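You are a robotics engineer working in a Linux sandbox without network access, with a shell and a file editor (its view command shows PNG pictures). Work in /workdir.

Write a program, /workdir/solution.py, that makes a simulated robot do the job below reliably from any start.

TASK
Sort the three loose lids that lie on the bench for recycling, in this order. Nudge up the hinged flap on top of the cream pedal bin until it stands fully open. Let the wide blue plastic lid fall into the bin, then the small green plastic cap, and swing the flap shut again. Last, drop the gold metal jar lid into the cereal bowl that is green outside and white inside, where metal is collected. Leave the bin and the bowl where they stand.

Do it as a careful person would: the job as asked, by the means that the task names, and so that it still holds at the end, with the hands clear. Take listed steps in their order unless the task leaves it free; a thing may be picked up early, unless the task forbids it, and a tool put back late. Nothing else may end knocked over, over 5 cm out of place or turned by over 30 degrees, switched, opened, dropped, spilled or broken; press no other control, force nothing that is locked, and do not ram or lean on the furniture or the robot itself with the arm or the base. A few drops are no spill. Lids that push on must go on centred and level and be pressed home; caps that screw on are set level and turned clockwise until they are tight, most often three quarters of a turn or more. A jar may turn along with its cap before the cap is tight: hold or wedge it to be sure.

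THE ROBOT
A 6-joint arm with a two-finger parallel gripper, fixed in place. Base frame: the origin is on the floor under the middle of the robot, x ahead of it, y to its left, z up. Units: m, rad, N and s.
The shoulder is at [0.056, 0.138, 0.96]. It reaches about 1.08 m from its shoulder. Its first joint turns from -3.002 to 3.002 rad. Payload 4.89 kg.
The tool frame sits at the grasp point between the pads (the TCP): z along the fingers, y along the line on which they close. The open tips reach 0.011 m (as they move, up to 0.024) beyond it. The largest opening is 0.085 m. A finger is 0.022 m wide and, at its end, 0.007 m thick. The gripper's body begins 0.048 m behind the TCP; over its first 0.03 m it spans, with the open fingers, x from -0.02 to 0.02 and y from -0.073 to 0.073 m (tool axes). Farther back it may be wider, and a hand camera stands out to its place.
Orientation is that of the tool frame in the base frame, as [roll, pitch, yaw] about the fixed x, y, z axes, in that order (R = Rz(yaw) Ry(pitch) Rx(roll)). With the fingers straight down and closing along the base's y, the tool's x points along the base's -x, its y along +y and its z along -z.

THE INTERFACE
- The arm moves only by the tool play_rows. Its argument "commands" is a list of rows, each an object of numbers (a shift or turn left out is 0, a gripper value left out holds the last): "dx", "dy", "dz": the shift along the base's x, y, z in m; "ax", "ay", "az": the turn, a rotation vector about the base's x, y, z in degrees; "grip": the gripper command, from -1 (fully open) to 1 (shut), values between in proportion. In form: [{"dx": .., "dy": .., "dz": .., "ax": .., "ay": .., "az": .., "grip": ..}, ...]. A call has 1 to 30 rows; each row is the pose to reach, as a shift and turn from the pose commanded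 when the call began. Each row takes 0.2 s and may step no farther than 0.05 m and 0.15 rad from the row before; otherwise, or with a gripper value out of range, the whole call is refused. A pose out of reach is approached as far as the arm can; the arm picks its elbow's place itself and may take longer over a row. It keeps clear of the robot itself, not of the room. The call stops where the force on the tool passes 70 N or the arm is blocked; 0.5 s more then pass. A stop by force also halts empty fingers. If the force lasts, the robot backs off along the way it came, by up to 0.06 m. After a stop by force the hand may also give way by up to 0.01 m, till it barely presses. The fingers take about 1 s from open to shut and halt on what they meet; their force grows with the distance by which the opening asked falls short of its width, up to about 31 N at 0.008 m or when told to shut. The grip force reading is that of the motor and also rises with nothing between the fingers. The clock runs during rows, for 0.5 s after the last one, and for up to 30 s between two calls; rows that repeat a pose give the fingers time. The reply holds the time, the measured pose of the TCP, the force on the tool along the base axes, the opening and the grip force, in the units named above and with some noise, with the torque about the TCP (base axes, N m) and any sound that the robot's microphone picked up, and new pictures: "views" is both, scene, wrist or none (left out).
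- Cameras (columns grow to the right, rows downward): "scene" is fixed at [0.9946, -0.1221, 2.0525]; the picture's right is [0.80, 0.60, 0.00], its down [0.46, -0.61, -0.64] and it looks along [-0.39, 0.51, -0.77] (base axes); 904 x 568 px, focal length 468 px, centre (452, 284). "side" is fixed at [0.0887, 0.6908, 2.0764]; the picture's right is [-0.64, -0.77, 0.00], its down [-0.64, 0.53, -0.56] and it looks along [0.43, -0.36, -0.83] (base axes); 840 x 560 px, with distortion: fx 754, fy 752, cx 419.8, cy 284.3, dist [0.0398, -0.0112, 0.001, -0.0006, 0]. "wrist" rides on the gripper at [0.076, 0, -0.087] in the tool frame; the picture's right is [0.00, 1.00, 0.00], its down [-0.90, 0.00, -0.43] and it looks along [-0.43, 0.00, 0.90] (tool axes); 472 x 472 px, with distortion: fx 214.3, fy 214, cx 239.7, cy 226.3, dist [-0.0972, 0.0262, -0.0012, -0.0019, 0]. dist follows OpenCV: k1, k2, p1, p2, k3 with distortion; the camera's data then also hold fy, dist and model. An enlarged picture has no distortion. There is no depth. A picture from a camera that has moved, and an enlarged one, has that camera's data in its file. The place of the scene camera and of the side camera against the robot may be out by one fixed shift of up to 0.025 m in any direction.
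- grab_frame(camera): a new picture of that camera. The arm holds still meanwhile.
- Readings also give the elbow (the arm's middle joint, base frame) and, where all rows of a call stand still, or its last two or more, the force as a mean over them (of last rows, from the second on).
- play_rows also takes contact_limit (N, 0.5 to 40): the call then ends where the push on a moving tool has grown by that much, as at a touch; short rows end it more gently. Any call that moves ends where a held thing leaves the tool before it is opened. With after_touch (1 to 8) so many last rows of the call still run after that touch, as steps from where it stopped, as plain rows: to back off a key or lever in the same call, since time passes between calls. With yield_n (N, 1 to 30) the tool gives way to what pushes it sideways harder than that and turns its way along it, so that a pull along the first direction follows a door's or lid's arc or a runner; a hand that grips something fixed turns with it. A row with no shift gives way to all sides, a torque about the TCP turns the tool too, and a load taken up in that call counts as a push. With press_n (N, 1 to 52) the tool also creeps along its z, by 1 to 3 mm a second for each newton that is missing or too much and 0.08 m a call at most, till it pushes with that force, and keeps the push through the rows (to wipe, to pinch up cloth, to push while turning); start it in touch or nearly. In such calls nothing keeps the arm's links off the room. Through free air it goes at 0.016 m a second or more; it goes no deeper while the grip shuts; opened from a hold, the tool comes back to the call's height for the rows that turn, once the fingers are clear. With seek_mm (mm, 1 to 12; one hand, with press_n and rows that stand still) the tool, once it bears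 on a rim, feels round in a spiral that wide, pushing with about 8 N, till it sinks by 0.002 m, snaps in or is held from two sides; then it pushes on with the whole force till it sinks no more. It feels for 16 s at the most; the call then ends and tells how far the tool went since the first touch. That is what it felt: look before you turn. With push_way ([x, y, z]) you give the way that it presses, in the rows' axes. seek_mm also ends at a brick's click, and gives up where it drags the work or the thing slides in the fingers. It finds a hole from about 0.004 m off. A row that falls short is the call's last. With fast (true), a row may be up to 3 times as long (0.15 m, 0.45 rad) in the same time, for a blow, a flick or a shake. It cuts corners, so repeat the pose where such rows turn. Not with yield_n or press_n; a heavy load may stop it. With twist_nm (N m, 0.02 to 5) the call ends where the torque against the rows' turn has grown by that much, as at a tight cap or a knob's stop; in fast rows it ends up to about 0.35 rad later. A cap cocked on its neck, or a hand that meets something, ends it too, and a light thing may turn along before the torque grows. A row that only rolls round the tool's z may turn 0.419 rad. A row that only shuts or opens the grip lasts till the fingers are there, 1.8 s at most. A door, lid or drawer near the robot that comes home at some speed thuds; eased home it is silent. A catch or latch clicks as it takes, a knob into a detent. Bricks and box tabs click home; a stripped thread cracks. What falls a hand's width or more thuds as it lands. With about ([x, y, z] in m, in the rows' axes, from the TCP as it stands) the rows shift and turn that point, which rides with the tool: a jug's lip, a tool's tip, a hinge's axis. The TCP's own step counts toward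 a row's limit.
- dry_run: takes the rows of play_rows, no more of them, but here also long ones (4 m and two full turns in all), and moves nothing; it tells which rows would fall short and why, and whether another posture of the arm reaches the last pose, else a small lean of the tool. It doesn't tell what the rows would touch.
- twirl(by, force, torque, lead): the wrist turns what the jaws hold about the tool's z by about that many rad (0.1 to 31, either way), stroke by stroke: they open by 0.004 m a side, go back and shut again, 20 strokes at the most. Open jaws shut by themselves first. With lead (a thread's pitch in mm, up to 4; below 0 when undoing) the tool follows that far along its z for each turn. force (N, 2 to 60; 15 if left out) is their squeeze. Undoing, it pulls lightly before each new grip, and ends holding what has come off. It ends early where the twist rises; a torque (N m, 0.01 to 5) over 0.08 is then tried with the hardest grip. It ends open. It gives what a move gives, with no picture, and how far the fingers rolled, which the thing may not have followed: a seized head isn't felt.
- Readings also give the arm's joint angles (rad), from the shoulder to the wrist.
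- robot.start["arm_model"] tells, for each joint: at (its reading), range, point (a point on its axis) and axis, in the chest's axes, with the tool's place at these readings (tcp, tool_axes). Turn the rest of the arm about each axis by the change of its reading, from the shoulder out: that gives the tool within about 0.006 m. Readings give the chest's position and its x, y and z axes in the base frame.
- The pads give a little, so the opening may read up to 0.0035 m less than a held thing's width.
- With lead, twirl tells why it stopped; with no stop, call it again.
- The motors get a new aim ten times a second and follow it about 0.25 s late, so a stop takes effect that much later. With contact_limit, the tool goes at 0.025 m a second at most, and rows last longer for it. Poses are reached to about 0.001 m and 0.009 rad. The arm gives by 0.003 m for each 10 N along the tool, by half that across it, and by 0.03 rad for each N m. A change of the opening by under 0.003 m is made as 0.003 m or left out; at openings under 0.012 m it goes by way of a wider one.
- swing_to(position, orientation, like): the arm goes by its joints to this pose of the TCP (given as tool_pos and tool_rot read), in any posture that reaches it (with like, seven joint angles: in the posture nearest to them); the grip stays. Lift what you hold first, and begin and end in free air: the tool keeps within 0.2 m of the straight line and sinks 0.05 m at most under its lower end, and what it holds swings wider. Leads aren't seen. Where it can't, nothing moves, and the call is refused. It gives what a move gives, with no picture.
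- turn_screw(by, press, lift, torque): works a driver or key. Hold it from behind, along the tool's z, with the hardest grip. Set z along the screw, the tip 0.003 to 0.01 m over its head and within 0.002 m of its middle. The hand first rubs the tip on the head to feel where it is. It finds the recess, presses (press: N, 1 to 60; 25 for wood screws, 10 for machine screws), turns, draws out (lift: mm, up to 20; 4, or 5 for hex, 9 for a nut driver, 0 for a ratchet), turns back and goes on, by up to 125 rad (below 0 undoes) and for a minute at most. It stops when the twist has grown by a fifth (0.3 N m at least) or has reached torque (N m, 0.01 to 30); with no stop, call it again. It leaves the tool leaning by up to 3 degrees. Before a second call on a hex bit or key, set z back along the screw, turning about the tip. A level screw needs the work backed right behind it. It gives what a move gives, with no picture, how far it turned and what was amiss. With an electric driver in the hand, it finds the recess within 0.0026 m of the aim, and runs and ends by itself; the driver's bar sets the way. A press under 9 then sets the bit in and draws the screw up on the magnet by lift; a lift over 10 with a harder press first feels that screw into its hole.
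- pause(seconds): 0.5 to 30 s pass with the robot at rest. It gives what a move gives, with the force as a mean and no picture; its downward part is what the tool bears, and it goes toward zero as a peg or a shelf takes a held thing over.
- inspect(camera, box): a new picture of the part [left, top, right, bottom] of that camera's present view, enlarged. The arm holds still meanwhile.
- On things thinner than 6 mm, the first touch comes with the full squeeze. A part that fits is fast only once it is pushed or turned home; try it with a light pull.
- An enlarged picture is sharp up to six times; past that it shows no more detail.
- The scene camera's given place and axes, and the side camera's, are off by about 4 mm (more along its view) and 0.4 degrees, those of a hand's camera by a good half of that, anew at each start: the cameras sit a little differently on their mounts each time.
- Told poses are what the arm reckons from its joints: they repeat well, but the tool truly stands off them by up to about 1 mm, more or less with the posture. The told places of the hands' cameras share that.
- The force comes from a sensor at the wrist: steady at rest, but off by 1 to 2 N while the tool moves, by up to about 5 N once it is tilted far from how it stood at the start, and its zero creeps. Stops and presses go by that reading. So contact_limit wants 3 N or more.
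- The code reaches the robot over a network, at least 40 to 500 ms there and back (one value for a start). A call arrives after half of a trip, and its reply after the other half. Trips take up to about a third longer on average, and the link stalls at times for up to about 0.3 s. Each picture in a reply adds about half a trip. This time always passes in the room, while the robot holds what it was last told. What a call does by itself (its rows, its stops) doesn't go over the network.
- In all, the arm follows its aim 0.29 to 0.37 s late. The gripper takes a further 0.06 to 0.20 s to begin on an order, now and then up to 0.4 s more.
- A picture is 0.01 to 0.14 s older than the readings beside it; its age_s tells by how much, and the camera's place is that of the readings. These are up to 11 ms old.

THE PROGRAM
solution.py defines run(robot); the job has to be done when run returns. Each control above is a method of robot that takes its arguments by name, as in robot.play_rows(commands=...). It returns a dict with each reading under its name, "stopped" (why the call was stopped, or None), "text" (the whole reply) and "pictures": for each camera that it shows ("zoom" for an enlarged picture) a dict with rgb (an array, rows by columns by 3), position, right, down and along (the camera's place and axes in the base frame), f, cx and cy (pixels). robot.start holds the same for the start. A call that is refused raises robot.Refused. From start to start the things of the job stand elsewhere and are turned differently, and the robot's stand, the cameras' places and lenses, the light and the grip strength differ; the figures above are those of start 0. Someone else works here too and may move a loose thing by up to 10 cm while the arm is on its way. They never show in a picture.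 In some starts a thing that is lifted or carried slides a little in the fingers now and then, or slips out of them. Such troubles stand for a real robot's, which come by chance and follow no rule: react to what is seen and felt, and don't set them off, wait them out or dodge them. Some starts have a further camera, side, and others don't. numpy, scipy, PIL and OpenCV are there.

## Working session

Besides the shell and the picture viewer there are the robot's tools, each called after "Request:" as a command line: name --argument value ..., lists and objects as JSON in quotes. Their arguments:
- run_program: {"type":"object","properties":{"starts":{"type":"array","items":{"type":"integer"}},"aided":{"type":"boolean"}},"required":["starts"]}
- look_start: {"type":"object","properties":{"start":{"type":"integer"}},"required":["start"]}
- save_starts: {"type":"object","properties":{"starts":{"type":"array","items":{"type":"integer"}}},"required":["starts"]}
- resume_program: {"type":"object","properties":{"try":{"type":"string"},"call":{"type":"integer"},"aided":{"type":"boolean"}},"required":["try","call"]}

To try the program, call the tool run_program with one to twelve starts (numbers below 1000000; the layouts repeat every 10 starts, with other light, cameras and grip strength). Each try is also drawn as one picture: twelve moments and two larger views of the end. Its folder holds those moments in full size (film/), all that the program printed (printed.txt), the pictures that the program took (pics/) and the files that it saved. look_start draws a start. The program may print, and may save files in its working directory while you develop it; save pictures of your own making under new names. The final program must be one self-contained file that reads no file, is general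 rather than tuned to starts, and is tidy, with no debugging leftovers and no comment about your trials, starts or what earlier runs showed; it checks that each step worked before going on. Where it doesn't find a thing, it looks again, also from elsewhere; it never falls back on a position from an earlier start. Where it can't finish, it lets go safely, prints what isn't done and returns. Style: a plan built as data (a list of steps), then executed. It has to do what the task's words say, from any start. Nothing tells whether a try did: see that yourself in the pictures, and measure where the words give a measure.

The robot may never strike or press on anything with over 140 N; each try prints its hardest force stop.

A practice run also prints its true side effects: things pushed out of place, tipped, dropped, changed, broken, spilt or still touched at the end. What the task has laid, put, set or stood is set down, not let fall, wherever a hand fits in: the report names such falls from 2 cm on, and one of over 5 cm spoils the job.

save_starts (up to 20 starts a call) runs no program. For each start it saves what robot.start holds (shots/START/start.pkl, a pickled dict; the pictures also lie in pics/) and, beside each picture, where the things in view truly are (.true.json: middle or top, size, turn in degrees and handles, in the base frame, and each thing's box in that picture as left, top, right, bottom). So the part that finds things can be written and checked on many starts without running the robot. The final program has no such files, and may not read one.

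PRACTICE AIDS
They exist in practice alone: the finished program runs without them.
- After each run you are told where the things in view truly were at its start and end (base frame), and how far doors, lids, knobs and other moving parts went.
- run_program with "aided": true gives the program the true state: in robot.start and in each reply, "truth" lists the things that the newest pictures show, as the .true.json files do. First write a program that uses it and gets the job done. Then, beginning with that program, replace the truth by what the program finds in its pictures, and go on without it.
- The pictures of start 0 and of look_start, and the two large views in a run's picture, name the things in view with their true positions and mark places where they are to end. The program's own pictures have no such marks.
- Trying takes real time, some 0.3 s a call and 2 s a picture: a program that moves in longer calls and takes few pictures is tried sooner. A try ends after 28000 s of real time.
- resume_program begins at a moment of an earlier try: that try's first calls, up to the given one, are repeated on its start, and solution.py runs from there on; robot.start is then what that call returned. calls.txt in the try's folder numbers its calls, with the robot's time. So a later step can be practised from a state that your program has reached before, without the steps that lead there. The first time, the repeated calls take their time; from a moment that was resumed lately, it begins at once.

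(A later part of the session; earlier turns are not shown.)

View /workdir/v/a.png

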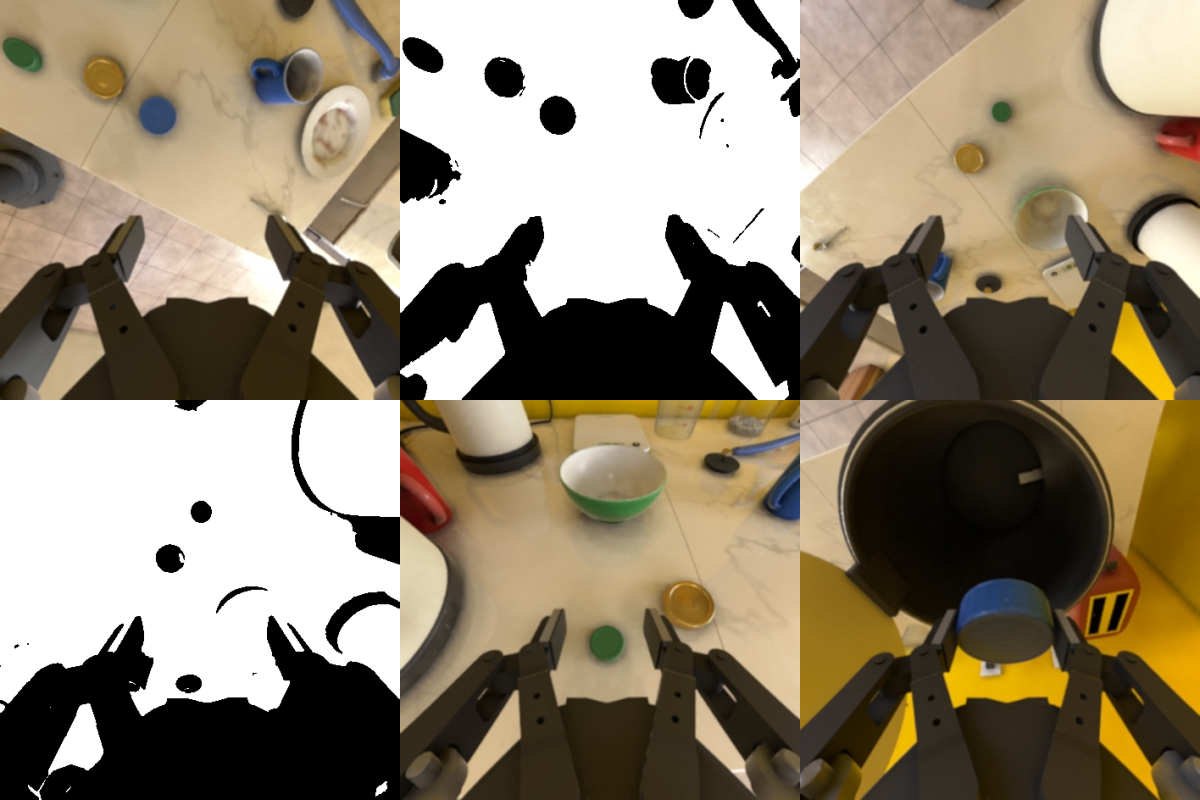

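```bash
cd /workdir; ls; wc -l src/*; cat build.sh; cat src/00_head.py src/10_geometry.py src/20_room.py
```

```text
aided_job.py
build.sh
data.py
debug.py
dl.py
ed.py
good_dev_012.py
kin0.py
lib.py
lib0.py
m.py
meas.py
mont.py
pics
plot.py
runs
shots
snapm.py
solution.py
src
src_v1
start0
stress.py
stress2.py
t.py
tb.py
tb2.py
tc.py
tl.py
to.py
tools_show.py
tp.py
tw.py
v
   44 src/00_head.py
  143 src/10_geometry.py
  158 src/20_room.py
   90 src/30_hand.py
  139 src/40_view.py
   83 src/42_bin.py
   71 src/44_lids.py
   48 src/50_moves.py
   78 src/52_grasp.py
  115 src/54_scout.py
  228 src/60_job.py
 1197 total
#!/bin/bash
cd /workdir; cat src/*.py > solution.py; [ -n "$1" ] && cat debug.py >> solution.py; [ "$1" = s ] && cat stress.py >> solution.py; python3 -c "import solution" && wc -l solution.py
"""Sorts three lids: two into the pedal bin, whose flap is opened and shut by its tab, and one into the bowl.

Things are found by fitting their known shapes to the pictures: roughly with the fixed cameras, then closely with
the hand camera just before each use. PLAN, at the end, lists the steps; each one checks its result.
"""

import itertools
import math
from collections import namedtuple
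from contextlib import contextmanager
from functools import cached_property

import cv2
import numpy as np
from scipy.ndimage import median_filter
from scipy.spatial.transform import Rotation, Slerp

UP = np.array([0.0, 0.0, 1.0])
FULL_OPENING, FINGER_HALF_WIDTH = 0.085, 0.011
HAND_CAMERA = np.array([0.076, 0.0, -0.087])
BENCH_HEIGHTS = np.arange(0.72, 1.01, 0.06)

# Shapes of the things, in m and degrees; heights count from the bench top.
BIN_RADIUS, BIN_HEIGHT, FOOT_HEIGHT, BAND_HEIGHT = 0.123, 0.3465, 0.025, 0.0095
DOME_RING, DOME_ROUNDING = 0.09, 0.0325
HINGE_BACK, HINGE_HEIGHT, FLAP_OPEN = 0.126, 0.349, 94.0
Plate = namedtuple("Plate", "reach half_width height")
TAB, PEDAL = Plate(0.144, 0.039, 0.354), Plate(0.173, 0.046, 0.03)
BOWL_RADIUS, BOWL_HEIGHT, BOWL_FLOOR = 0.074, 0.068, 0.008
BOWL_WALL = ((0.073, 0.066), (0.069, 0.052), (0.063, 0.038), (0.054, 0.025), (0.042, 0.013))  # (radius, height)
Lid = namedtuple("Lid", "name colour diameter height")
BLUE_LID = Lid("blue lid", "blue", 0.066, 0.026)
GREEN_CAP = Lid("green cap", "green", 0.037, 0.018)
GOLD_LID = Lid("gold lid", "gold", 0.061, 0.014)


class Trouble(Exception):
    """A step did not go as planned; it may be tried again."""


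class Missing(Trouble):
    """A thing was looked for everywhere and not seen."""


# ---------------------------------------------------------------- geometry

def unit(v):
    v = np.asarray(v, float)
    return v / np.linalg.norm(v, axis=-1, keepdims=True)


def dot(a, b):
    return np.sum(a * b, axis=-1)


def level(angle):
    """Level unit vectors that point along the given bearings."""
    angle = np.asarray(angle, float)
    return np.stack([np.cos(angle), np.sin(angle), np.zeros_like(angle)], -1)


def bearing(v):
    return math.atan2(v[1], v[0])


def flat_distance(a, b):
    return float(np.hypot(a[0] - b[0], a[1] - b[1]))


def turn(axis, degrees):
    return Rotation.from_rotvec(np.multiply.outer(degrees, unit(axis)), degrees=True).as_matrix()


def tool_frame(z, x):
    """Tool axes as columns, with the fingers along z and the hand camera toward x."""
    z = unit(z)
    x = unit(x - z * dot(x, z)[..., None])
    return np.stack([x, np.cross(z, x), z], -1)


def leaning(outward, lean, roll=0.0):
    """Fingers down, leant outward and rolled from having the camera on the robot's side."""
    z = -UP * math.cos(math.radians(lean)) + outward * math.sin(math.radians(lean))
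    return turn(z, roll) @ tool_frame(z, -outward - UP)


def to_cylinder(points, centre, axis, radius, half_length):
    """Signed distance of points from a solid cylinder."""
    offset = points - centre
    along = offset @ axis
    radial = np.sqrt(np.maximum(dot(offset, offset) - along ** 2, 0)) - radius
    axial = np.abs(along) - half_length
    outside = np.hypot(np.maximum(radial, 0), np.maximum(axial, 0))
    return outside + np.minimum(np.maximum(radial, axial), 0)


def tip_reach(opening):
    """How far the finger tips stand beyond the TCP; they swing forward as they shut."""
    return math.sqrt(0.057 ** 2 - (opening / 2 - 0.005) ** 2) - 0.0322


class Arm:
    """Closed-form kinematics for the posture that the arm starts in, and its bulk as balls."""

    # Joint ranges that stay off the robot's own body and away from singular postures.
    LOW = np.array([-1.6, -0.72, 0.30, 0.0, 0.25, -3.0])
    HIGH = np.array([1.5, 1.60, 2.65, 4.6, 2.62, 3.0])
    # Turned to the left, the elbow cannot lean far back, for the robot's mast: (first joints, least second joints).
    MAST = ((0.3, 0.5, 0.65, 0.9, 1.5), (-0.72, -0.42, -0.30, -0.24, -0.19))
    FINGER_BALLS = 8

    def __init__(self, start):
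        model, chest = start["arm_model"], np.array(start["chest position"])
        point, axis = np.array(model["point"]) + chest, np.array(model["axis"])
        tcp = np.array(model["tcp"]) + chest

        def in_plane(v):
            return np.linalg.norm(v - axis[1] * (v @ axis[1]))

        self.base = point[0]
        self.hand = (tcp - point[5]) @ axis[6]
        wrist = tcp - axis[6] * self.hand
        self.upper, self.fore = in_plane(point[3] - point[1]), in_plane(point[4] - point[3])
        self.neck, self.offset = in_plane(wrist - point[4]), (wrist - self.base) @ axis[1]

    def outward(self, point):
        """The level direction in which the arm stretches to reach the point."""
        span = max(flat_distance(point, self.base), 2 * self.offset)
        return level(bearing(point - self.base) - math.asin(self.offset / span))

    def joints(self, pos, rot):
        """Joint angles for TCP poses; one out of reach gets a straight elbow."""
        z, x = rot[..., 2], rot[..., 0]
        wrist = pos - z * self.hand - self.base
        span = np.maximum(np.hypot(wrist[..., 0], wrist[..., 1]), self.offset)
        pan = np.arctan2(wrist[..., 1], wrist[..., 0]) - np.arcsin(self.offset / span)
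        out, left = level(pan), level(pan + np.pi / 2)
        neck = unit(np.cross(left, z) + 1e-9)
        end = wrist + neck * self.neck
        far, high = dot(end, out), end[..., 2]
        cosine = (far ** 2 + high ** 2 - self.upper ** 2 - self.fore ** 2) / (2 * self.upper * self.fore)
        elbow = np.arccos(np.clip(cosine, -1, 1))
        lift = np.arctan2(far, high) - np.arctan2(self.fore * np.sin(elbow), self.upper + self.fore * np.cos(elbow))
        pitch = lift + elbow + np.arctan2(-neck[..., 2], -dot(neck, out))
        yaw = np.arccos(np.clip(dot(z, left), -1, 1))
        roll = np.arctan2(dot(np.cross(neck, x), z), dot(neck, x))
        return np.stack([pan, lift, elbow, pitch, yaw, roll], -1)

    def chain(self, q):
        """The arm's sideways axis, elbow, forearm end and wrist, and the TCP's place and axes."""
        out, left = level(q[..., 0]), level(q[..., 0] + np.pi / 2)
        lift, elbow, pitch, yaw, roll = (q[..., i, None] for i in range(1, 6))
        bend = self.base + self.upper * (out * np.sin(lift) + UP * np.cos(lift))
        end = bend + self.fore * (out * np.sin(lift + elbow) + UP * np.cos(lift + elbow))
        neck = -out * np.cos(pitch - lift - elbow) - UP * np.sin(pitch - lift - elbow)
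        wrist = end + left * self.offset - neck * self.neck
        z = left * np.cos(yaw) + np.cross(neck, left) * np.sin(yaw)
        x = neck * np.cos(roll) + np.cross(z, neck) * np.sin(roll)
        return left, bend, end, wrist, wrist + z * self.hand, np.stack([x, np.cross(z, x), z], -1)

    def pose(self, q):
        return self.chain(q)[-2:]

    def excess(self, q, spare=0.0):
        """By how much the joints leave their usable ranges, narrowed by spare."""
        at_mast = np.maximum(np.interp(q[..., 0], *self.MAST) + spare - q[..., 1], 0)
        return at_mast + np.sum(np.maximum(self.LOW + spare - q, 0) + np.maximum(q + spare - self.HIGH, 0), -1)

    def balls(self, q, opening):
        """Centres and radii of balls that cover the fingers, the hand and the links, in that order."""
        left, bend, end, wrist, pos, rot = self.chain(q)
        tip, half = tip_reach(opening), opening / 2
        finger = [(half + 0.003, tip - 0.009, 0.011), (half + 0.005, tip - 0.028, 0.013),
                  (half + 0.014, tip - 0.050, 0.019), (0.030 + half / 2, -0.072, 0.024)]
        hand = np.array([(0, side * y, z, r) for y, z, r in finger for side in (-1, 1)] + [
            (0, 0, -0.085, 0.036), (0, 0, -0.120, 0.044), (0, 0, -0.160, 0.044), (0, 0, -0.200, 0.046),
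            (0, 0, -0.260, 0.054), (0.083, 0, -0.101, 0.025), (0.056, 0, -0.116, 0.014), (-0.050, 0, -0.115, 0.030)])
        side = left * self.offset
        links = [(wrist, 0.05), ((wrist + end + side) / 2, 0.046), (end + side, 0.056), (end + side / 2, 0.046),
                 (end - side / 6, 0.056), (bend + side * 1.1, 0.078), (bend + side * 0.3, 0.07),
                 (bend * 0.75 + self.base * 0.25 + side, 0.06)]
        links += [(bend + (end - bend) * t, 0.055) for t in (0.15, 0.32, 0.49, 0.66, 0.83)]
        centres = np.concatenate([pos[..., None, :] + hand[:, :3] @ np.swapaxes(rot, -1, -2),
                                  np.stack([centre for centre, _ in links], -2)], -2)
        return centres, np.concatenate([hand[:, 3], [radius for _, radius in links]])


# ---------------------------------------------------------------- the room and ways through it

class Bin(namedtuple("Bin", "x y z yaw")):
    """The pedal bin: the middle of its foot, and the bearing of its tab."""

    @property
    def foot(self):
        return np.array(self[:3])

    @property
    def front(self):
        return level(self.yaw)

    @property
    def axis(self):
        return np.cross(self.front, UP)

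    def on_flap(self, front, side, height, angle=0.0):
        """Where a point of the shut flap gets to when the flap is opened by angle."""
        hinge = self.foot - self.front * HINGE_BACK + UP * HINGE_HEIGHT
        shut = np.multiply.outer(front, self.front) + np.multiply.outer(side, self.axis) + np.multiply.outer(height, UP)
        return hinge + (self.foot + shut - hinge) @ turn(self.axis, angle).T


class Room:
    """What is known about where things stand, and how far the arm is from them."""

    CLUTTER_HEIGHT = 0.11

    def __init__(self):
        self.bench = None
        self.bin = None
        self.flap = 0.0
        self.bowl = None

    def in_bowl(self, point):
        return self.bowl is not None and flat_distance(point, self.bowl) < 0.045

    def over_bin(self, point):
        return flat_distance(point, self.bin) < BIN_RADIUS + 0.04

    def ground(self, point):
        return self.bench + BOWL_FLOOR * self.in_bowl(point)

    def to_bin(self, points, flap=None):
        b, angle = self.bin, self.flap if flap is None else flap
        normal = turn(b.axis, angle) @ UP
        return np.minimum.reduce([
            to_cylinder(points, b.foot + UP * BIN_HEIGHT / 2, UP, BIN_RADIUS, BIN_HEIGHT / 2),
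            to_cylinder(points, b.on_flap(0, 0, 0.354, angle), normal, BIN_RADIUS, 0.009),
            to_cylinder(points, b.on_flap(0, 0, 0.370, angle), normal, 0.105, 0.012),
            to_cylinder(points, b.on_flap(0.13, 0, TAB.height, angle), b.axis, 0.014, TAB.half_width),
            to_cylinder(points, b.foot + b.front * 0.13 + UP * 0.025, UP, 0.06, 0.025)])

    def to_bowl(self, points):
        offset = points - self.bowl
        radial = np.hypot(offset[..., 0], offset[..., 1])
        return np.minimum.reduce([np.hypot(radial - r, offset[..., 2] - h) for r, h in BOWL_WALL]) - 0.003

    def gaps(self, centres, radii, floor, flap=None):
        """Each ball's distance from the bin, the bowl and a level that lies floor above the bench."""
        distance = centres[..., 2] - self.bench - floor
        if self.bin is not None:
            distance = np.minimum(distance, self.to_bin(centres, flap))
        if self.bowl is not None:
            distance = np.minimum(distance, self.to_bowl(centres))
        return distance - radii


class Planner:
    """Finds joint paths that keep the arm clear of the room."""

    WANTED_GAP, LEAST_GAP = 0.04, 0.012
    EFFORT = np.array([1.0, 1.0, 0.7, 0.4, 0.4, 0.15])

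    def __init__(self, arm, room):
        self.arm, self.room = arm, room
        self.random = np.random.default_rng(0)

    def gap(self, q, opening, floor=Room.CLUTTER_HEIGHT, load=0.0):
        """The arm's least distance from the room; load is the radius of what it holds."""
        centres, radii = self.arm.balls(q, opening)
        gap = self.room.gaps(centres, radii, floor).min(-1)
        if load:
            held = centres[..., :2, :].mean(-2)
            gap = np.minimum(gap, self.room.gaps(held, load, floor - load))
        return gap

    def usable(self, pose, opening, least=0.025, floor=Room.CLUTTER_HEIGHT, load=0.0):
        q = self.arm.joints(*pose)
        return self.arm.excess(q) == 0 and self.gap(q, opening, floor, load) >= least

    def first_usable(self, poses, opening, load=0.0):
        return next((pose for pose in poses if self.usable(pose, opening, load=load)), None)

    @staticmethod
    def curve(points, count):
        """Samples of the Bezier curves with the given control points."""
        order = points.shape[-2] - 1
        t = np.linspace(0, 1, count)[:, None]
        weights = np.hstack([math.comb(order, i) * t ** i * (1 - t) ** (order - i) for i in range(order + 1)])
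        return weights @ points

    def bend(self, ends, lift, freedom, to_joints, cost):
        """Joints along a curve between the ends, whose inner control points are lifted, then moved to cost least."""
        best = np.linspace(*ends, 5)
        best[1:4] += lift
        for spread in np.geomspace(0.5, 0.03, 16):
            tries = np.repeat(best[None], 60, 0)
            tries[1:, 1:4] += self.random.normal(0, spread, (59, 3, 6)) * freedom
            ranked = tries[np.argsort(cost(to_joints(self.curve(tries, 32))))]
            finalists = np.array([ranked[0], ranked[:3].mean(0), ranked[:8].mean(0)])
            best = finalists[np.argmin(cost(to_joints(self.curve(finalists, 32))))]
        return to_joints(self.curve(best, 160))

    def route(self, start, goal, opening, load=0.0):
        """A smooth joint path between two poses.

        A load is kept over the line between them and as level as it starts: a lid that falls flat stays near by.
        """
        arm = self.arm
        ends = np.array([arm.joints(*start), arm.joints(*goal)])
        end_gap = self.gap(ends, opening, load=load).min() - 0.002
        line = (goal[0] - start[0])[:2]

        def cost(q):
            shortfall = np.maximum(self.WANTED_GAP - self.gap(q, opening, load=load), 0)
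            steps = np.linalg.norm(np.diff(q, axis=-2) * self.EFFORT, axis=-1)
            total = np.sqrt(31 * (steps ** 2).sum(-1)) + (900 * shortfall ** 2 + 30 * arm.excess(q)).sum(-1)
            if load:
                pos, rot = arm.pose(q)
                over = (pos - start[0])[..., :2]
                aside = over - np.clip(over @ line / max(line @ line, 1e-6), 0, 1)[..., None] * line
                total += (100 * dot(aside, aside) + 3 * (1 - rot[..., 2, :] @ start[1][2])).sum(-1)
            return total

        def from_space(points):
            turns = Rotation.from_rotvec(points[..., 3:].reshape(-1, 3)).as_matrix()
            return arm.joints(points[..., :3], turns.reshape(points.shape[:-1] + (3, 3)) @ start[1])

        def ways():
            if load:
                shifts = np.block([[start[0], np.zeros(3)], [goal[0], Rotation.from_matrix(goal[1] @ start[1].T).as_rotvec()]])
                for lift in (0.35, 0.0):
                    yield self.bend(shifts, [0, 0, lift, 0, 0, 0], [0.2, 0.2, 0.4, 0, 0, 1], from_space, cost), self.LEAST_GAP
            else:
                yield np.linspace(*ends, 160), self.WANTED_GAP
            to_upright = (np.array([0, -0.2, 1.2, 2.6, 0, 0]) - ends.mean(0)) * [0, 1, 1, 1, 0, 0]
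            for share in (0.0, 0.6, 1.0):
                yield self.bend(ends, share * to_upright, 1.0, np.asarray, cost), self.LEAST_GAP

        for q, least in ways():
            if (self.gap(q, opening, load=load).min() >= min(least, end_gap) and np.abs(np.diff(q, axis=0)).max() < 0.2
                    and arm.excess(q).max() <= arm.excess(ends).max() + 0.01):
                return q
        raise Trouble("no clear way for the arm")
```

```bash
cd /workdir; cat src/30_hand.py src/40_view.py src/42_bin.py
```

```text
# ---------------------------------------------------------------- moving the robot

class Hand:
    """The robot's controls, in terms of poses in the base frame."""

    def __init__(self, robot, planner):
        self.robot, self.planner, self.arm = robot, planner, planner.arm
        self.load = 0.0  # the radius of what is held
        self.last_held_at = None
        self.asked_opening = FULL_OPENING
        self.note(robot.start)

    def note(self, reply):
        self.reply = reply
        self.pos = np.array(reply["tool_pos"], float)
        self.rot = Rotation.from_euler("xyz", reply["tool_rot"]).as_matrix()
        self.opening = float(np.clip(reply["width"], 0, FULL_OPENING))
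        if self.load:
            self.last_held_at = self.pos
            if self.opening < self.asked_opening + 0.004 or "left the tool" in (reply["stopped"] or ""):
                self.load = 0.0

    @property
    def joints(self):
        return self.arm.joints(self.pos, self.rot)

    def row(self, pos, rot):
        values = [*(pos - self.pos), *Rotation.from_matrix(rot @ self.rot.T).as_rotvec(degrees=True)]
        return dict(zip(("dx", "dy", "dz", "ax", "ay", "az"), map(float, values)))

    def follow(self, poses, step=0.035, **guard):
        """Goes through the poses at up to step a row. Tells whether the last one was reached without a stop."""
        places = np.array([self.pos] + [pos for pos, _ in poses])
        turns = Rotation.from_matrix([self.rot] + [rot for _, rot in poses])
        lengths = np.maximum(np.linalg.norm(np.diff(places, axis=0), axis=1) / step,
                             (turns[1:] * turns[:-1].inv()).magnitude() / min(0.13, 5 * step))
        marks = np.concatenate([[0], np.cumsum(lengths + 1e-6)])
        times = np.linspace(0, marks[-1], math.ceil(marks[-1]) + 1)[1:]
        rots = Slerp(marks, turns)(times).as_matrix()
        stops = np.column_stack([np.interp(times, marks, places[:, i]) for i in range(3)])
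        for part in np.array_split(np.arange(len(times)), math.ceil(len(times) / 23)):
            self.note(self.robot.play_rows(commands=[self.row(stops[i], rots[i]) for i in part], **guard))
            if self.reply["stopped"] or np.linalg.norm(self.pos - stops[part[-1]]) > 0.012:
                return False
        return True

    def move(self, poses, step=0.035, **guard):
        load = self.load
        arrived = self.follow(poses, step, **guard)
        if load and not self.load:
            raise Trouble("it slipped out of the fingers")
        if not arrived:
            raise Trouble("the arm stopped short: %s" % (self.reply["stopped"] or "out of reach"))

    def travel(self, pose):
        """Goes to the pose by a planned way."""
        path = self.planner.route((self.pos, self.rot), pose, self.opening, self.load)
        self.move(list(zip(*self.arm.pose(path[1:]))), 0.03 if self.load else 0.035)

    def attitudes(self, place):
        """Ways to hold the load at the place: turned along with the arm or otherwise, and at first not tipped."""
        outward = self.arm.outward(place)
        swing = math.degrees(bearing(outward) - bearing(self.arm.outward(self.pos)))
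        for tip, yaw in itertools.product((0, 8, 16, 30, -15, 45, -30), (0, 20, -20, 45, -45, 90, -90, 135, -135, 180)):
            yield turn(np.cross(outward, UP), tip) @ turn(UP, swing + yaw) @ self.rot

    @contextmanager
    def venture(self, back, height=0.0):
        """Whatever happens within, the hand then draws back along its fingers and rises to at least the height."""
        try:
            yield
        finally:
            clear, rot = self.pos - self.rot[:, 2] * back, self.rot
            above = clear + UP * max(height - clear[2], 0)
            if not self.follow([(clear, rot), (above, rot)], 0.015):
                self.follow([(above, rot)], 0.015, contact_limit=10)

    def set_opening(self, opening):
        self.load, self.asked_opening = 0.0, float(np.clip(opening, 0, FULL_OPENING))
        self.note(self.robot.play_rows(commands=[{"grip": 1 - 2 * self.asked_opening / FULL_OPENING}]))

    def rest(self, seconds=0.6):
        """Holds still, and returns the mean force on the tool meanwhile."""
        self.note(self.robot.pause(seconds=seconds))
        return np.array(self.reply.get("mean force", self.reply["force"]), float)

    def heard(self, sound):
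        return any(line.startswith("heard") and sound in line for line in self.reply["text"].splitlines())


# ---------------------------------------------------------------- pictures

class View:
    """A picture and its camera. Colours are scaled so that pale things read about 1 in any light."""

    def __init__(self, picture, bench=None):
        self.bench = bench
        self.eye = np.array(picture["position"], float)
        self.axes = np.array([picture["right"], picture["down"], picture["along"]], float)
        self.focal = np.array([picture["f"], picture.get("fy", picture["f"])], float)
        self.middle = np.array([picture["cx"], picture["cy"]], float) - 0.5
        self.dist = np.array(picture.get("dist", np.zeros(5)), float)
        rgb = np.asarray(picture["rgb"], np.float32) + 8
        self.colours = rgb / float(np.percentile(rgb[..., 1], 75))
        self.size = np.array(rgb.shape[1::-1])
        self.blurred = {}

    def project(self, points):
        local = (points - self.eye) @ self.axes.T
        depth = np.maximum(local[..., 2], 1e-4)
        x, y = local[..., 0] / depth, local[..., 1] / depth
        k1, k2, p1, p2, k3 = self.dist
        r2 = np.minimum(x * x + y * y, 3.0)
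        scale = 1 + r2 * (k1 + r2 * (k2 + r2 * k3)) + 2 * (p1 * y + p2 * x)
        return np.stack([x * scale + p2 * r2, y * scale + p1 * r2], -1) * self.focal + self.middle

    def on_level(self, pixel, z):
        """Where the pixel's line of sight meets the level z; far off if it doesn't point down."""
        plane = np.reshape((pixel - self.middle) / self.focal, (1, 1, 2))
        ray = np.append(cv2.undistortPoints(plane, np.eye(3), self.dist), 1) @ self.axes
        return self.eye + ray * (z - self.eye[2]) / min(ray[2], -0.01)

    def shows(self, pixels):
        return np.all((pixels >= 0) & (pixels <= self.size - 1), -1)

    def smooth(self, blur):
        if blur not in self.blurred:
            self.blurred[blur] = cv2.GaussianBlur(self.colours, (0, 0), blur)
        return self.blurred[blur]

    def sample(self, image, pixels):
        """The image's values at an array of pixels."""
        flat = np.clip(pixels, -1, self.size).reshape(-1, 2).astype(np.float32)
        rows = np.pad(flat, ((0, -len(flat) % 256), (0, 0))).reshape(-1, 256, 2)
        values = cv2.remap(image, rows, None, cv2.INTER_LINEAR, borderMode=cv2.BORDER_REPLICATE)
        return values.reshape(rows.size // 2, -1)[:len(flat)].reshape(pixels.shape[:-1] + image.shape[2:])

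    def at(self, points, image=None):
        return self.sample(self.smooth(0.7) if image is None else image, self.project(points))

    def beside(self, curve, reach, sides=(1, -1), image=None):
        """The values reach pixels to the left (1) and right (-1) of a curve; the same on all sides out of view."""
        pixels = self.project(curve)
        left = unit(np.gradient(pixels, axis=-2) + 1e-9)[..., ::-1] * [reach, -reach]
        image, seen = self.smooth(0.7 * reach) if image is None else image, self.shows(pixels)[..., None]
        return [self.sample(image, (pixels + side * left) * seen) for side in sides]

    def edge(self, curve, reach):
        """How clearly the colour changes across a curve, from 0 to 1."""
        left, right = self.beside(curve, reach)
        return evidence(np.linalg.norm(left - right, axis=-1), 0.25)

    @cached_property
    def tints(self):
        """Maps of what is blue, green, gold or bare, each pixel held against the pale ground around it."""
        cell = 0.025 * self.focal[0] / max(self.eye[2] - self.bench, 0.2)
        coarse = cv2.resize(np.log(self.colours), None, fx=1 / cell, fy=1 / cell, interpolation=cv2.INTER_AREA)
        dark = coarse[..., 1] < -0.6
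        coarse[dark] = np.median(coarse[~dark], axis=0)
        ground = cv2.resize(median_filter(coarse, size=(9, 9, 1), mode="mirror"), tuple(self.size))
        red, green, blue = np.moveaxis(np.log(self.smooth(0.7)) - ground, -1, 0)
        yellowish = green - blue
        greenish = green - red + 0.25 * yellowish
        maps = {"blue": (blue - red > 0.4) & (yellowish < -0.15) & (greenish > 0.1),
                "green": (greenish > 0.22) & (green - red > 0.12) & (yellowish > -0.05),
                "gold": (yellowish > 0.38) & (abs(greenish) < 0.2) & (green > -1.2),
                "bare": (abs(yellowish) < 0.38) & (abs(greenish) < 0.12) & (green > -0.6),
                "greenness": np.maximum(np.minimum.reduce([greenish, yellowish + 0.3, green - red + 0.1]), 0)}
        pale = ground[..., 1] - ground[..., 2] < 0.9
        return {name: (values * pale).astype(np.float32) for name, values in maps.items()}


class Sighting(namedtuple("Sighting", "place score axis", defaults=[UP])):
    """A round thing as seen: the foot of the bin or the bowl, or the middle of a lid."""

    @property
    def on_edge(self):
        return self.axis[2] == 0

    def agrees(self, other):
        return flat_distance(self.place, other.place) < 0.015 and abs(self.axis @ other.axis) > 0.93


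def evidence(contrast, half):
    """The mean of contrasts along the last axis, each counted from 0 to 1, so that no strong one rules."""
    contrast = np.maximum(contrast, 0)
    return np.mean(contrast / (contrast + half), -1)


def climb(score, guess, spread):
    """The best try near the guess and its score, from batches of random tries that close in on it."""
    random, best = np.random.default_rng(0), np.array(guess, float)
    middle, scatter = best, np.diag(np.square(spread))
    for _ in range(9):
        tries = np.vstack([best, random.multivariate_normal(middle, scatter, 120)])
        scores = score(tries)
        leaders = tries[np.argsort(-scores)[:14]]
        best, middle = leaders[0], leaders.mean(0)
        scatter = 0.25 * scatter + 0.9 * np.cov(leaders.T)
    return best, float(scores.max())


def places_in_reach(step, levels):
    x, y, z = np.meshgrid(np.arange(-0.2, 1.2, step), np.arange(-1.1, 1.2, step), levels)
    return np.stack([x, y, z], -1)[abs(np.hypot(x, y) - 0.78) < 0.42]


def best_place(score, places, spread):
    """Scores all places roughly, closes in on the best few that lie apart and returns the winner."""
    scores = np.concatenate([score(part, 3.0) for part in np.array_split(places, 1 + len(places) // 4000)])
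    fits = []
    while len(fits) < 5 and scores.max() >= 0:
        place = places[np.argmax(scores)]
        scores[np.linalg.norm(places - place, axis=-1) < 0.06] = -1
        rough, _ = climb(lambda tries: score(tries, 3.0), place, spread)
        fits.append(climb(lambda tries: score(tries, 1.2), rough, np.divide(spread, 4)))
    return Sighting(*max(fits, key=lambda fit: fit[1]))


def ring(centres, radius, height, bearings):
    return centres[..., None, :] + level(bearings) * radius + UP * height


def facing(view, centres):
    """The camera's bearing and level distance from each centre."""
    offset = view.eye - centres
    return np.arctan2(offset[..., 1:2], offset[..., :1]), np.hypot(offset[..., :1], offset[..., 1:2])


# ---------------------------------------------------------------- seeing the bin

def bin_score(view, feet, reach, shut):
    """How well a cream drum with a dark band and foot, and a dome or a dark mouth on top, matches at each place."""
    toward, distance = facing(view, feet)
    half = np.arccos(BIN_RADIUS / np.maximum(distance, BIN_RADIUS + 0.005))
    near, far = toward + half * np.linspace(-0.85, 0.85, 15), toward + np.linspace(1.5, 2 * np.pi - 1.5, 15)
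    band, = view.beside(ring(feet, BIN_RADIUS, BIN_HEIGHT - BAND_HEIGHT / 2, near), reach, [0])
    cream, = view.beside(ring(feet, BIN_RADIUS, BIN_HEIGHT - BAND_HEIGHT, near), reach, [-1])
    wall, foot = view.beside(ring(feet, BIN_RADIUS - 0.001, FOOT_HEIGHT, near), reach)
    heights = UP * np.linspace(0.04, 0.31, 6)[:, None]
    sides = sum(view.edge(ring(feet, BIN_RADIUS - 0.001, 0, toward + way * half) + heights, reach) for way in (1, -1))
    skin = is_cream(view.at(ring(feet, BIN_RADIUS, 0.26, near[..., 1::3])))
    if shut:
        cream = np.minimum(cream, *view.beside(ring(feet, BIN_RADIUS, BIN_HEIGHT, near), reach, [1]))
        core = ring(feet, DOME_RING, HINGE_HEIGHT - 0.001, far)
        outline = core + DOME_ROUNDING * unit(np.cross(level(far + np.pi / 2), view.eye - core))
        top = is_cream(view.at(ring(feet, 0.075, BIN_HEIGHT + DOME_ROUNDING, toward + np.arange(6))))
    else:
        outline, top = ring(feet, BIN_RADIUS, BIN_HEIGHT, far), mouth_darkness(view, feet)
    lines = (0.35 * evidence((cream - band)[..., 1], 0.2) + 0.15 * evidence((wall - foot)[..., 1], 0.2)
             + 0.125 * sides + 0.25 * view.edge(outline, reach))
    return lines * (0.4 * skin + 0.6 * top)


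def is_cream(colours):
    """The share of colours that are cream, in whatever light."""
    red, green, blue = np.moveaxis(np.log(colours), -1, 0)
    return np.mean((green > -0.7) & (abs(red - green - 0.15) < 0.22) & (abs(blue - green + 0.7) < 0.8), -1)


def mouth_darkness(view, feet):
    return np.mean(view.at(ring(feet, 0.07, BIN_HEIGHT, np.arange(12) * np.pi / 6))[..., 0] < 0.45, -1)


def spot_bin(view):
    """The likeliest sightings of the bin, taken as shut and as open."""
    places = places_in_reach(0.014, BENCH_HEIGHTS)
    return [best_place(lambda feet, reach: bin_score(view, feet, reach, shut), places, [0.02] * 3)
            for shut in (True, False)]


def plate_score(view, plate, place, margin):
    """How well a dark plate that juts out of the bin stands out; place(front, side, height) gives its points."""
    rim = np.array([(plate.reach, side * plate.half_width, 1, 0) for side in np.linspace(-0.8, 0.8, 7)]
                   + [(plate.reach - back, way * plate.half_width, 0, way)
                      for back in (0.008, 0.016, 0.024) for way in (1, -1)])
    edge, outward, height = rim[:, :2], rim[:, 2:] * margin, np.full(len(rim), plate.height)
    inner = view.at(place(*(edge - outward).T, height))
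    outer = [view.at(place(*(edge + outward).T, height + lift)) for lift in (-0.0045, 0, 0.0045)]
    return evidence(np.concatenate([np.log(colours / inner)[..., 0] for colours in outer], -1), 0.5)


def spot_front(view, foot, shut):
    """The bin at this place, turned so that its pedal and tab match best."""
    def score(bin_):
        tab = plate_score(view, TAB, bin_.on_flap, 0.003) if shut else 0
        return tab + plate_score(view, PEDAL, bin_.on_flap, 0.005)

    return max((Bin(*foot, yaw) for yaw in np.radians(np.arange(360))), key=score)


def spot_shut_tab(view, bin_):
    """The shift of the bin, to its front and up, that matches its tab as seen from the side, and the score."""
    ways = np.array([bin_.front, UP, bin_.axis])
    best, score = climb(
        lambda shifts: plate_score(view, TAB, lambda *at: bin_.on_flap(*at) + (shifts @ ways)[:, None], 0.002),
        np.zeros(3), [0.005, 0.005, 0.003])
    return best[:2] @ ways[:2], score


def spot_open_tab(view, bin_):
    """The angle at which the raised flap's tab, with the cream rim that leads up to it, matches best, and its score."""
    rim = level(np.radians(np.arange(22, 60, 8)) * np.sign((view.eye - bin_.foot) @ bin_.axis)) * BIN_RADIUS

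    def score(angle):
        cream = is_cream(view.at(bin_.on_flap(*(rim + UP * TAB.height).T, angle)))
        return plate_score(view, TAB, lambda *at: bin_.on_flap(*at, angle), 0.002) * (0.3 + 0.7 * cream)

    angle = max(np.arange(70, 100, 0.15), key=score)
    return angle, score(angle)
```

```bash
cd /workdir; cat src/44_lids.py src/50_moves.py src/52_grasp.py
```

```text
# ---------------------------------------------------------------- seeing the bowl and the lids

def bowl_score(view, feet, reach):
    """How well a round rim, green on its outside and pale within, matches at each place."""
    toward, _ = facing(view, feet)
    near, greenness = toward + np.linspace(-1.3, 1.3, 13), view.tints["greenness"]
    inner, outer = view.beside(ring(feet, BOWL_RADIUS - 0.001, BOWL_HEIGHT, near), reach, image=greenness)
    wall = view.at(ring(feet, BOWL_RADIUS - 0.001, BOWL_HEIGHT - 0.012, near[..., 2:-2]), greenness)
    rim = view.edge(ring(feet, BOWL_RADIUS, BOWL_HEIGHT, toward + np.linspace(0, 2 * np.pi, 25)), reach)
    hollow = ring(feet, 0.05, BOWL_HEIGHT, toward + np.arange(6))
    pale = np.mean((view.at(hollow)[..., 0] > 0.4) & (view.at(hollow, greenness) < 0.12), -1)
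    return (0.35 * evidence(outer - inner, 0.1) + 0.25 * evidence(wall, 0.1) + 0.4 * rim) * pale


def spot_bowl(view):
    places = places_in_reach(0.008, view.bench)
    return [best_place(lambda feet, reach: bowl_score(view, feet, reach), places, [0.01, 0.01, 0])]


def lid_outline(view, lid, centres, axes):
    """The lid's silhouette: half of each rim, and the two sides between them."""
    sight = view.eye - centres
    axes = axes * np.where(dot(axes, sight) < 0, -1, 1)[..., None]
    across = unit(np.cross(axes, sight) + 1e-9)
    angles = np.radians([0, 0, *range(15, 180, 15), 180, 180, *range(195, 360, 15)])[:, None]
    ends = np.array([-0.5, 0.5] + [1] * 11 + [0.5, -0.5] + [-1] * 11)[:, None] * lid.height / 2
    rim = np.cos(angles) * across[..., None, :] + np.sin(angles) * np.cross(axes, across)[..., None, :]
    return centres[..., None, :] + rim * lid.diameter / 2 + ends * axes[..., None, :]


def lid_score(view, lid, centres, axes, reach):
    """How well a clear outline, with the lid's colour within and bare ground around, matches each pose."""
    outline = lid_outline(view, lid, centres, axes)
    middle, pixels = view.project(centres[..., None, :]), view.project(outline)

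    def share(tint, *scales):
        return np.mean([view.sample(view.tints[tint], middle + (pixels - middle) * s).mean(-1) for s in scales], 0)

    filled = np.sqrt(share(lid.colour, 0.5, 0.85)) * (1 - share(lid.colour, 1.3))
    return view.edge(outline, reach) * filled * (0.5 + 0.5 * share("bare", 1.3, 1.5))


def fit_lid(view, lid, pixel, ground, on_edge):
    z = ground + (lid.diameter if on_edge else lid.height) / 2

    def pose(tries):
        return tries * [1, 1, 0] + UP * z, level(tries[..., 2]) if on_edge else UP

    guess = view.on_level(pixel, z)
    reach = max(1.2, 0.002 * view.focal[0] / np.linalg.norm(guess - view.eye))
    best, score = climb(lambda tries: lid_score(view, lid, *pose(tries), reach),
                        guess * [1, 1, 0], [0.1 * lid.diameter, 0.1 * lid.diameter, 1.0])
    centre, axis = pose(best)
    return Sighting(centre, score - 0.04 * on_edge, axis)


def spot_lid(view, lid, room):
    """A sighting for each patch of the lid's colour and about its size."""
    mask = cv2.morphologyEx(view.tints[lid.colour].astype(np.uint8), cv2.MORPH_CLOSE, np.ones((3, 3), np.uint8))
    sightings = []
    for patch in cv2.findContours(mask, cv2.RETR_EXTERNAL, cv2.CHAIN_APPROX_SIMPLE)[0]:
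        pixel = (patch.min((0, 1)) + patch.max((0, 1))) / 2
        place = view.on_level(pixel, room.bench + lid.height / 2)
        expected = cv2.contourArea(view.project(lid_outline(view, lid, place, UP)).astype(np.float32))
        fits_in_size = 0.15 * expected < cv2.contourArea(cv2.convexHull(patch)) < 1.5 * expected
        if fits_in_size and 0.35 < math.hypot(*place[:2]) < 1.25:
            fits = [fit_lid(view, lid, pixel, room.ground(place), on_edge) for on_edge in (False, True)]
            sightings.append(max(fits, key=lambda fit: fit.score))
    return sightings


# ---------------------------------------------------------------- the fingers at the flap's tab

class Fork(namedtuple("Fork", "bin side slant_shut slant_open dip_shut dip_open roll_open")):
    """The half-open fingers lying loosely above and below the flap's tab, with the hand camera outermost.

    They come in along the hinge from one side and turn with the flap. To spare the wrist they may be slanted
    toward the hinge, dipped against the flap's plane and rolled less than the flap, by degrees that change
    evenly from shut to open. All but the bin may be arrays, which stand for several forks at once.
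    """

    OPENING = 0.038
    BACK = 0.065  # drawn back this far, the fingers are clear of the flap

    def pose(self, angle, back=0.0):
        b, share = self.bin, np.clip(angle / FLAP_OPEN, 0, 1)
        slant = self.slant_shut + share * (self.slant_open - self.slant_shut)
        dip = self.dip_shut + share * (self.dip_open - self.dip_shut)
        roll = share * self.roll_open
        square = tool_frame(np.multiply.outer(self.side, b.axis), b.front)
        rot = turn(b.axis, angle + roll) @ turn(b.front, self.side * dip) @ turn(UP, -self.side * slant) @ square
        sideways, askew = np.cos(np.radians(slant)), np.abs(np.sin(np.radians(roll)))
        off_the_wall = 0.0095 + FINGER_HALF_WIDTH * sideways - 0.0004 * np.minimum(slant, 0)
        front = BIN_RADIUS + off_the_wall - 0.003 * share - 0.02 * askew
        tips = b.on_flap(front, -0.012 * self.side * sideways, TAB.height - 0.006 * askew, angle)
        return tips - rot[..., 2] * (tip_reach(self.OPENING) + back), rot

    def arc(self, start, end):
        return [self.pose(angle) for angle in np.linspace(start, end, 2 + int(abs(end - start) / 2))]


def choose_fork(arm, room):
    """The fork that the arm can keep up most easily over the flap's whole swing."""
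    options = np.array(list(itertools.product(
        (1, -1), (-10, 0, 15, 30, 50, 70), (-10, 0, 15, 30, 45), (-15, 0, 15), (-15, 0, 15), (0, -12, -24))), float)
    forks = Fork(room.bin, *options.T)
    stages = [(0, Fork.BACK), *((angle, 0) for angle in np.linspace(-2, FLAP_OPEN + 7, 9)), (FLAP_OPEN, Fork.BACK)]
    q = np.stack([arm.joints(*forks.pose(*stage)) for stage in stages], 1)
    smooth = np.abs(np.diff(q, axis=1)).max((1, 2)) < 0.7
    reachable = smooth & (arm.excess(q, spare=0.04).max(1) == 0)
    cost = np.abs(options) @ [0, 0.02, 0.01, 0.04, 0.03, 0.015] + np.abs(q[..., 4] - np.pi / 2).max(1) + (options[:, 1] < 0)
    for i in sorted(np.flatnonzero(reachable), key=lambda i: cost[i]):
        centres, radii = arm.balls(q[i], Fork.OPENING)
        gaps = [room.gaps(c, radii, Room.CLUTTER_HEIGHT, np.clip(angle, 0, FLAP_OPEN)) for c, (angle, _) in zip(centres, stages)]
        if np.min(np.array(gaps)[:, Arm.FINGER_BALLS:]) > 0.006:
            return Fork(room.bin, *options[i])
    raise Trouble("the arm cannot follow the flap's tab")


# ---------------------------------------------------------------- the fingers at a lid

class Grasp(namedtuple("Grasp", "place width closing tilt play straight_down")):
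    """Fingers that close on a lid's middle along a level line, about which they may be tilted.

    They open by play more than the lid's width, and come in straight down or along their own length.
    """

    BACK = 0.06  # the length of that last stretch
    RISE = 0.16  # and of the descent before it

    @property
    def opening(self):
        return min(self.width + self.play, FULL_OPENING)

    @property
    def rot(self):
        line = level(self.closing)
        return turn(line, self.tilt) @ tool_frame(-UP, np.cross(UP, line))

    @property
    def way_in(self):
        return -UP if self.straight_down else self.rot[:, 2]

    def pose(self, back=0.0, rise=0.0):
        rot = self.rot
        pads = self.place + UP * (FINGER_HALF_WIDTH * abs(rot[2, 0]) + rise) - self.way_in * back
        return pads - rot[:, 2] * (tip_reach(self.width) - 0.008), rot


def choose_grasp(planner, lid, sighting, view, lean, failed):
    """A grasp that keeps off the bin, the bowl and whatever else the view shows round the lid.

    It should lean outward by about lean, give the hand camera a steep view and be unlike those that failed.
    """
    arm, room = planner.arm, planner.room
    clutter = 1 - view.tints["bare"]
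    outline = sighting.place + 1.15 * (lid_outline(view, lid, sighting.place, sighting.axis) - sighting.place)
    cv2.fillConvexPoly(clutter, cv2.convexHull(view.project(outline).round().astype(np.int32)), 0)
    around = level(np.arange(8) * np.pi / 4)
    wanted = leaning(arm.outward(sighting.place), lean)[:, 2]
    failed = [old.rot for old in failed if flat_distance(old.place, sighting.place) < 0.02]
    stages = [(0, 0), (Grasp.BACK / 2, 0), (Grasp.BACK, 0), (Grasp.BACK, Grasp.RISE / 2), (Grasp.BACK, Grasp.RISE)]

    def dislike(grasp):
        rot = grasp.rot
        flatness = 1 + unit(rot @ (UP * 0.04 - HAND_CAMERA))[2]
        return (0.6 * np.linalg.norm(rot[:, 2] - wanted) + 1.5 * max(flatness - 0.35, 0) + 30 * (0.02 - grasp.play)
                + 0.1 * (not grasp.straight_down) + sum(np.exp(-np.linalg.norm(rot - old) / 0.8) for old in failed))

    def risk(grasp):
        q = arm.joints(*map(np.array, zip(*(grasp.pose(*stage) for stage in stages))))
        if arm.excess(q, spare=0.03).max() > 0 or np.abs(np.diff(q, axis=0)).max() > 0.7:
            return np.inf
        centres, radii = arm.balls(q, grasp.opening)
        body, gap = slice(Arm.FINGER_BALLS, None), room.gaps(centres, radii, -1.0).min()
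        if (room.gaps(centres[:, body], radii[body], 0.0).min() < 0.003 or gap < -0.012
                or planner.gap(q[-1], grasp.opening) < Planner.LEAST_GAP):
            return np.inf
        lowness = np.exp(-np.maximum(centres[0, :, 2] - radii - room.bench, 0) / 0.04)
        in_the_way = view.at(centres[0, :, None] + radii[:, None, None] * around, clutter).mean(-1)
        return in_the_way @ lowness + 100 * max(0.012 - gap, 0) + abs(q[0, 5]) / 40

    if sighting.on_edge:
        lines = [((lid.height, lid.diameter)[i % 2], bearing(sighting.axis) + i * np.pi / 2) for i in range(4)]
    else:
        lines = [(lid.diameter, closing) for closing in np.radians(np.arange(0, 360, 12))]
    options = itertools.product(lines, range(-54, 55, 18), (0.02, 0.011), (True, False))
    grasps = [Grasp(sighting.place, *line, *rest) for line, *rest in options]
    best, least = None, np.inf
    for cost, grasp in sorted(zip(map(dislike, grasps), grasps), key=lambda pair: pair[0]):
        if cost < least and (cost := cost + risk(grasp)) < least:
            best, least = grasp, cost
    if best is None:
        raise Trouble("the %s lies where the hand cannot take it" % lid.name)
    return best
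```

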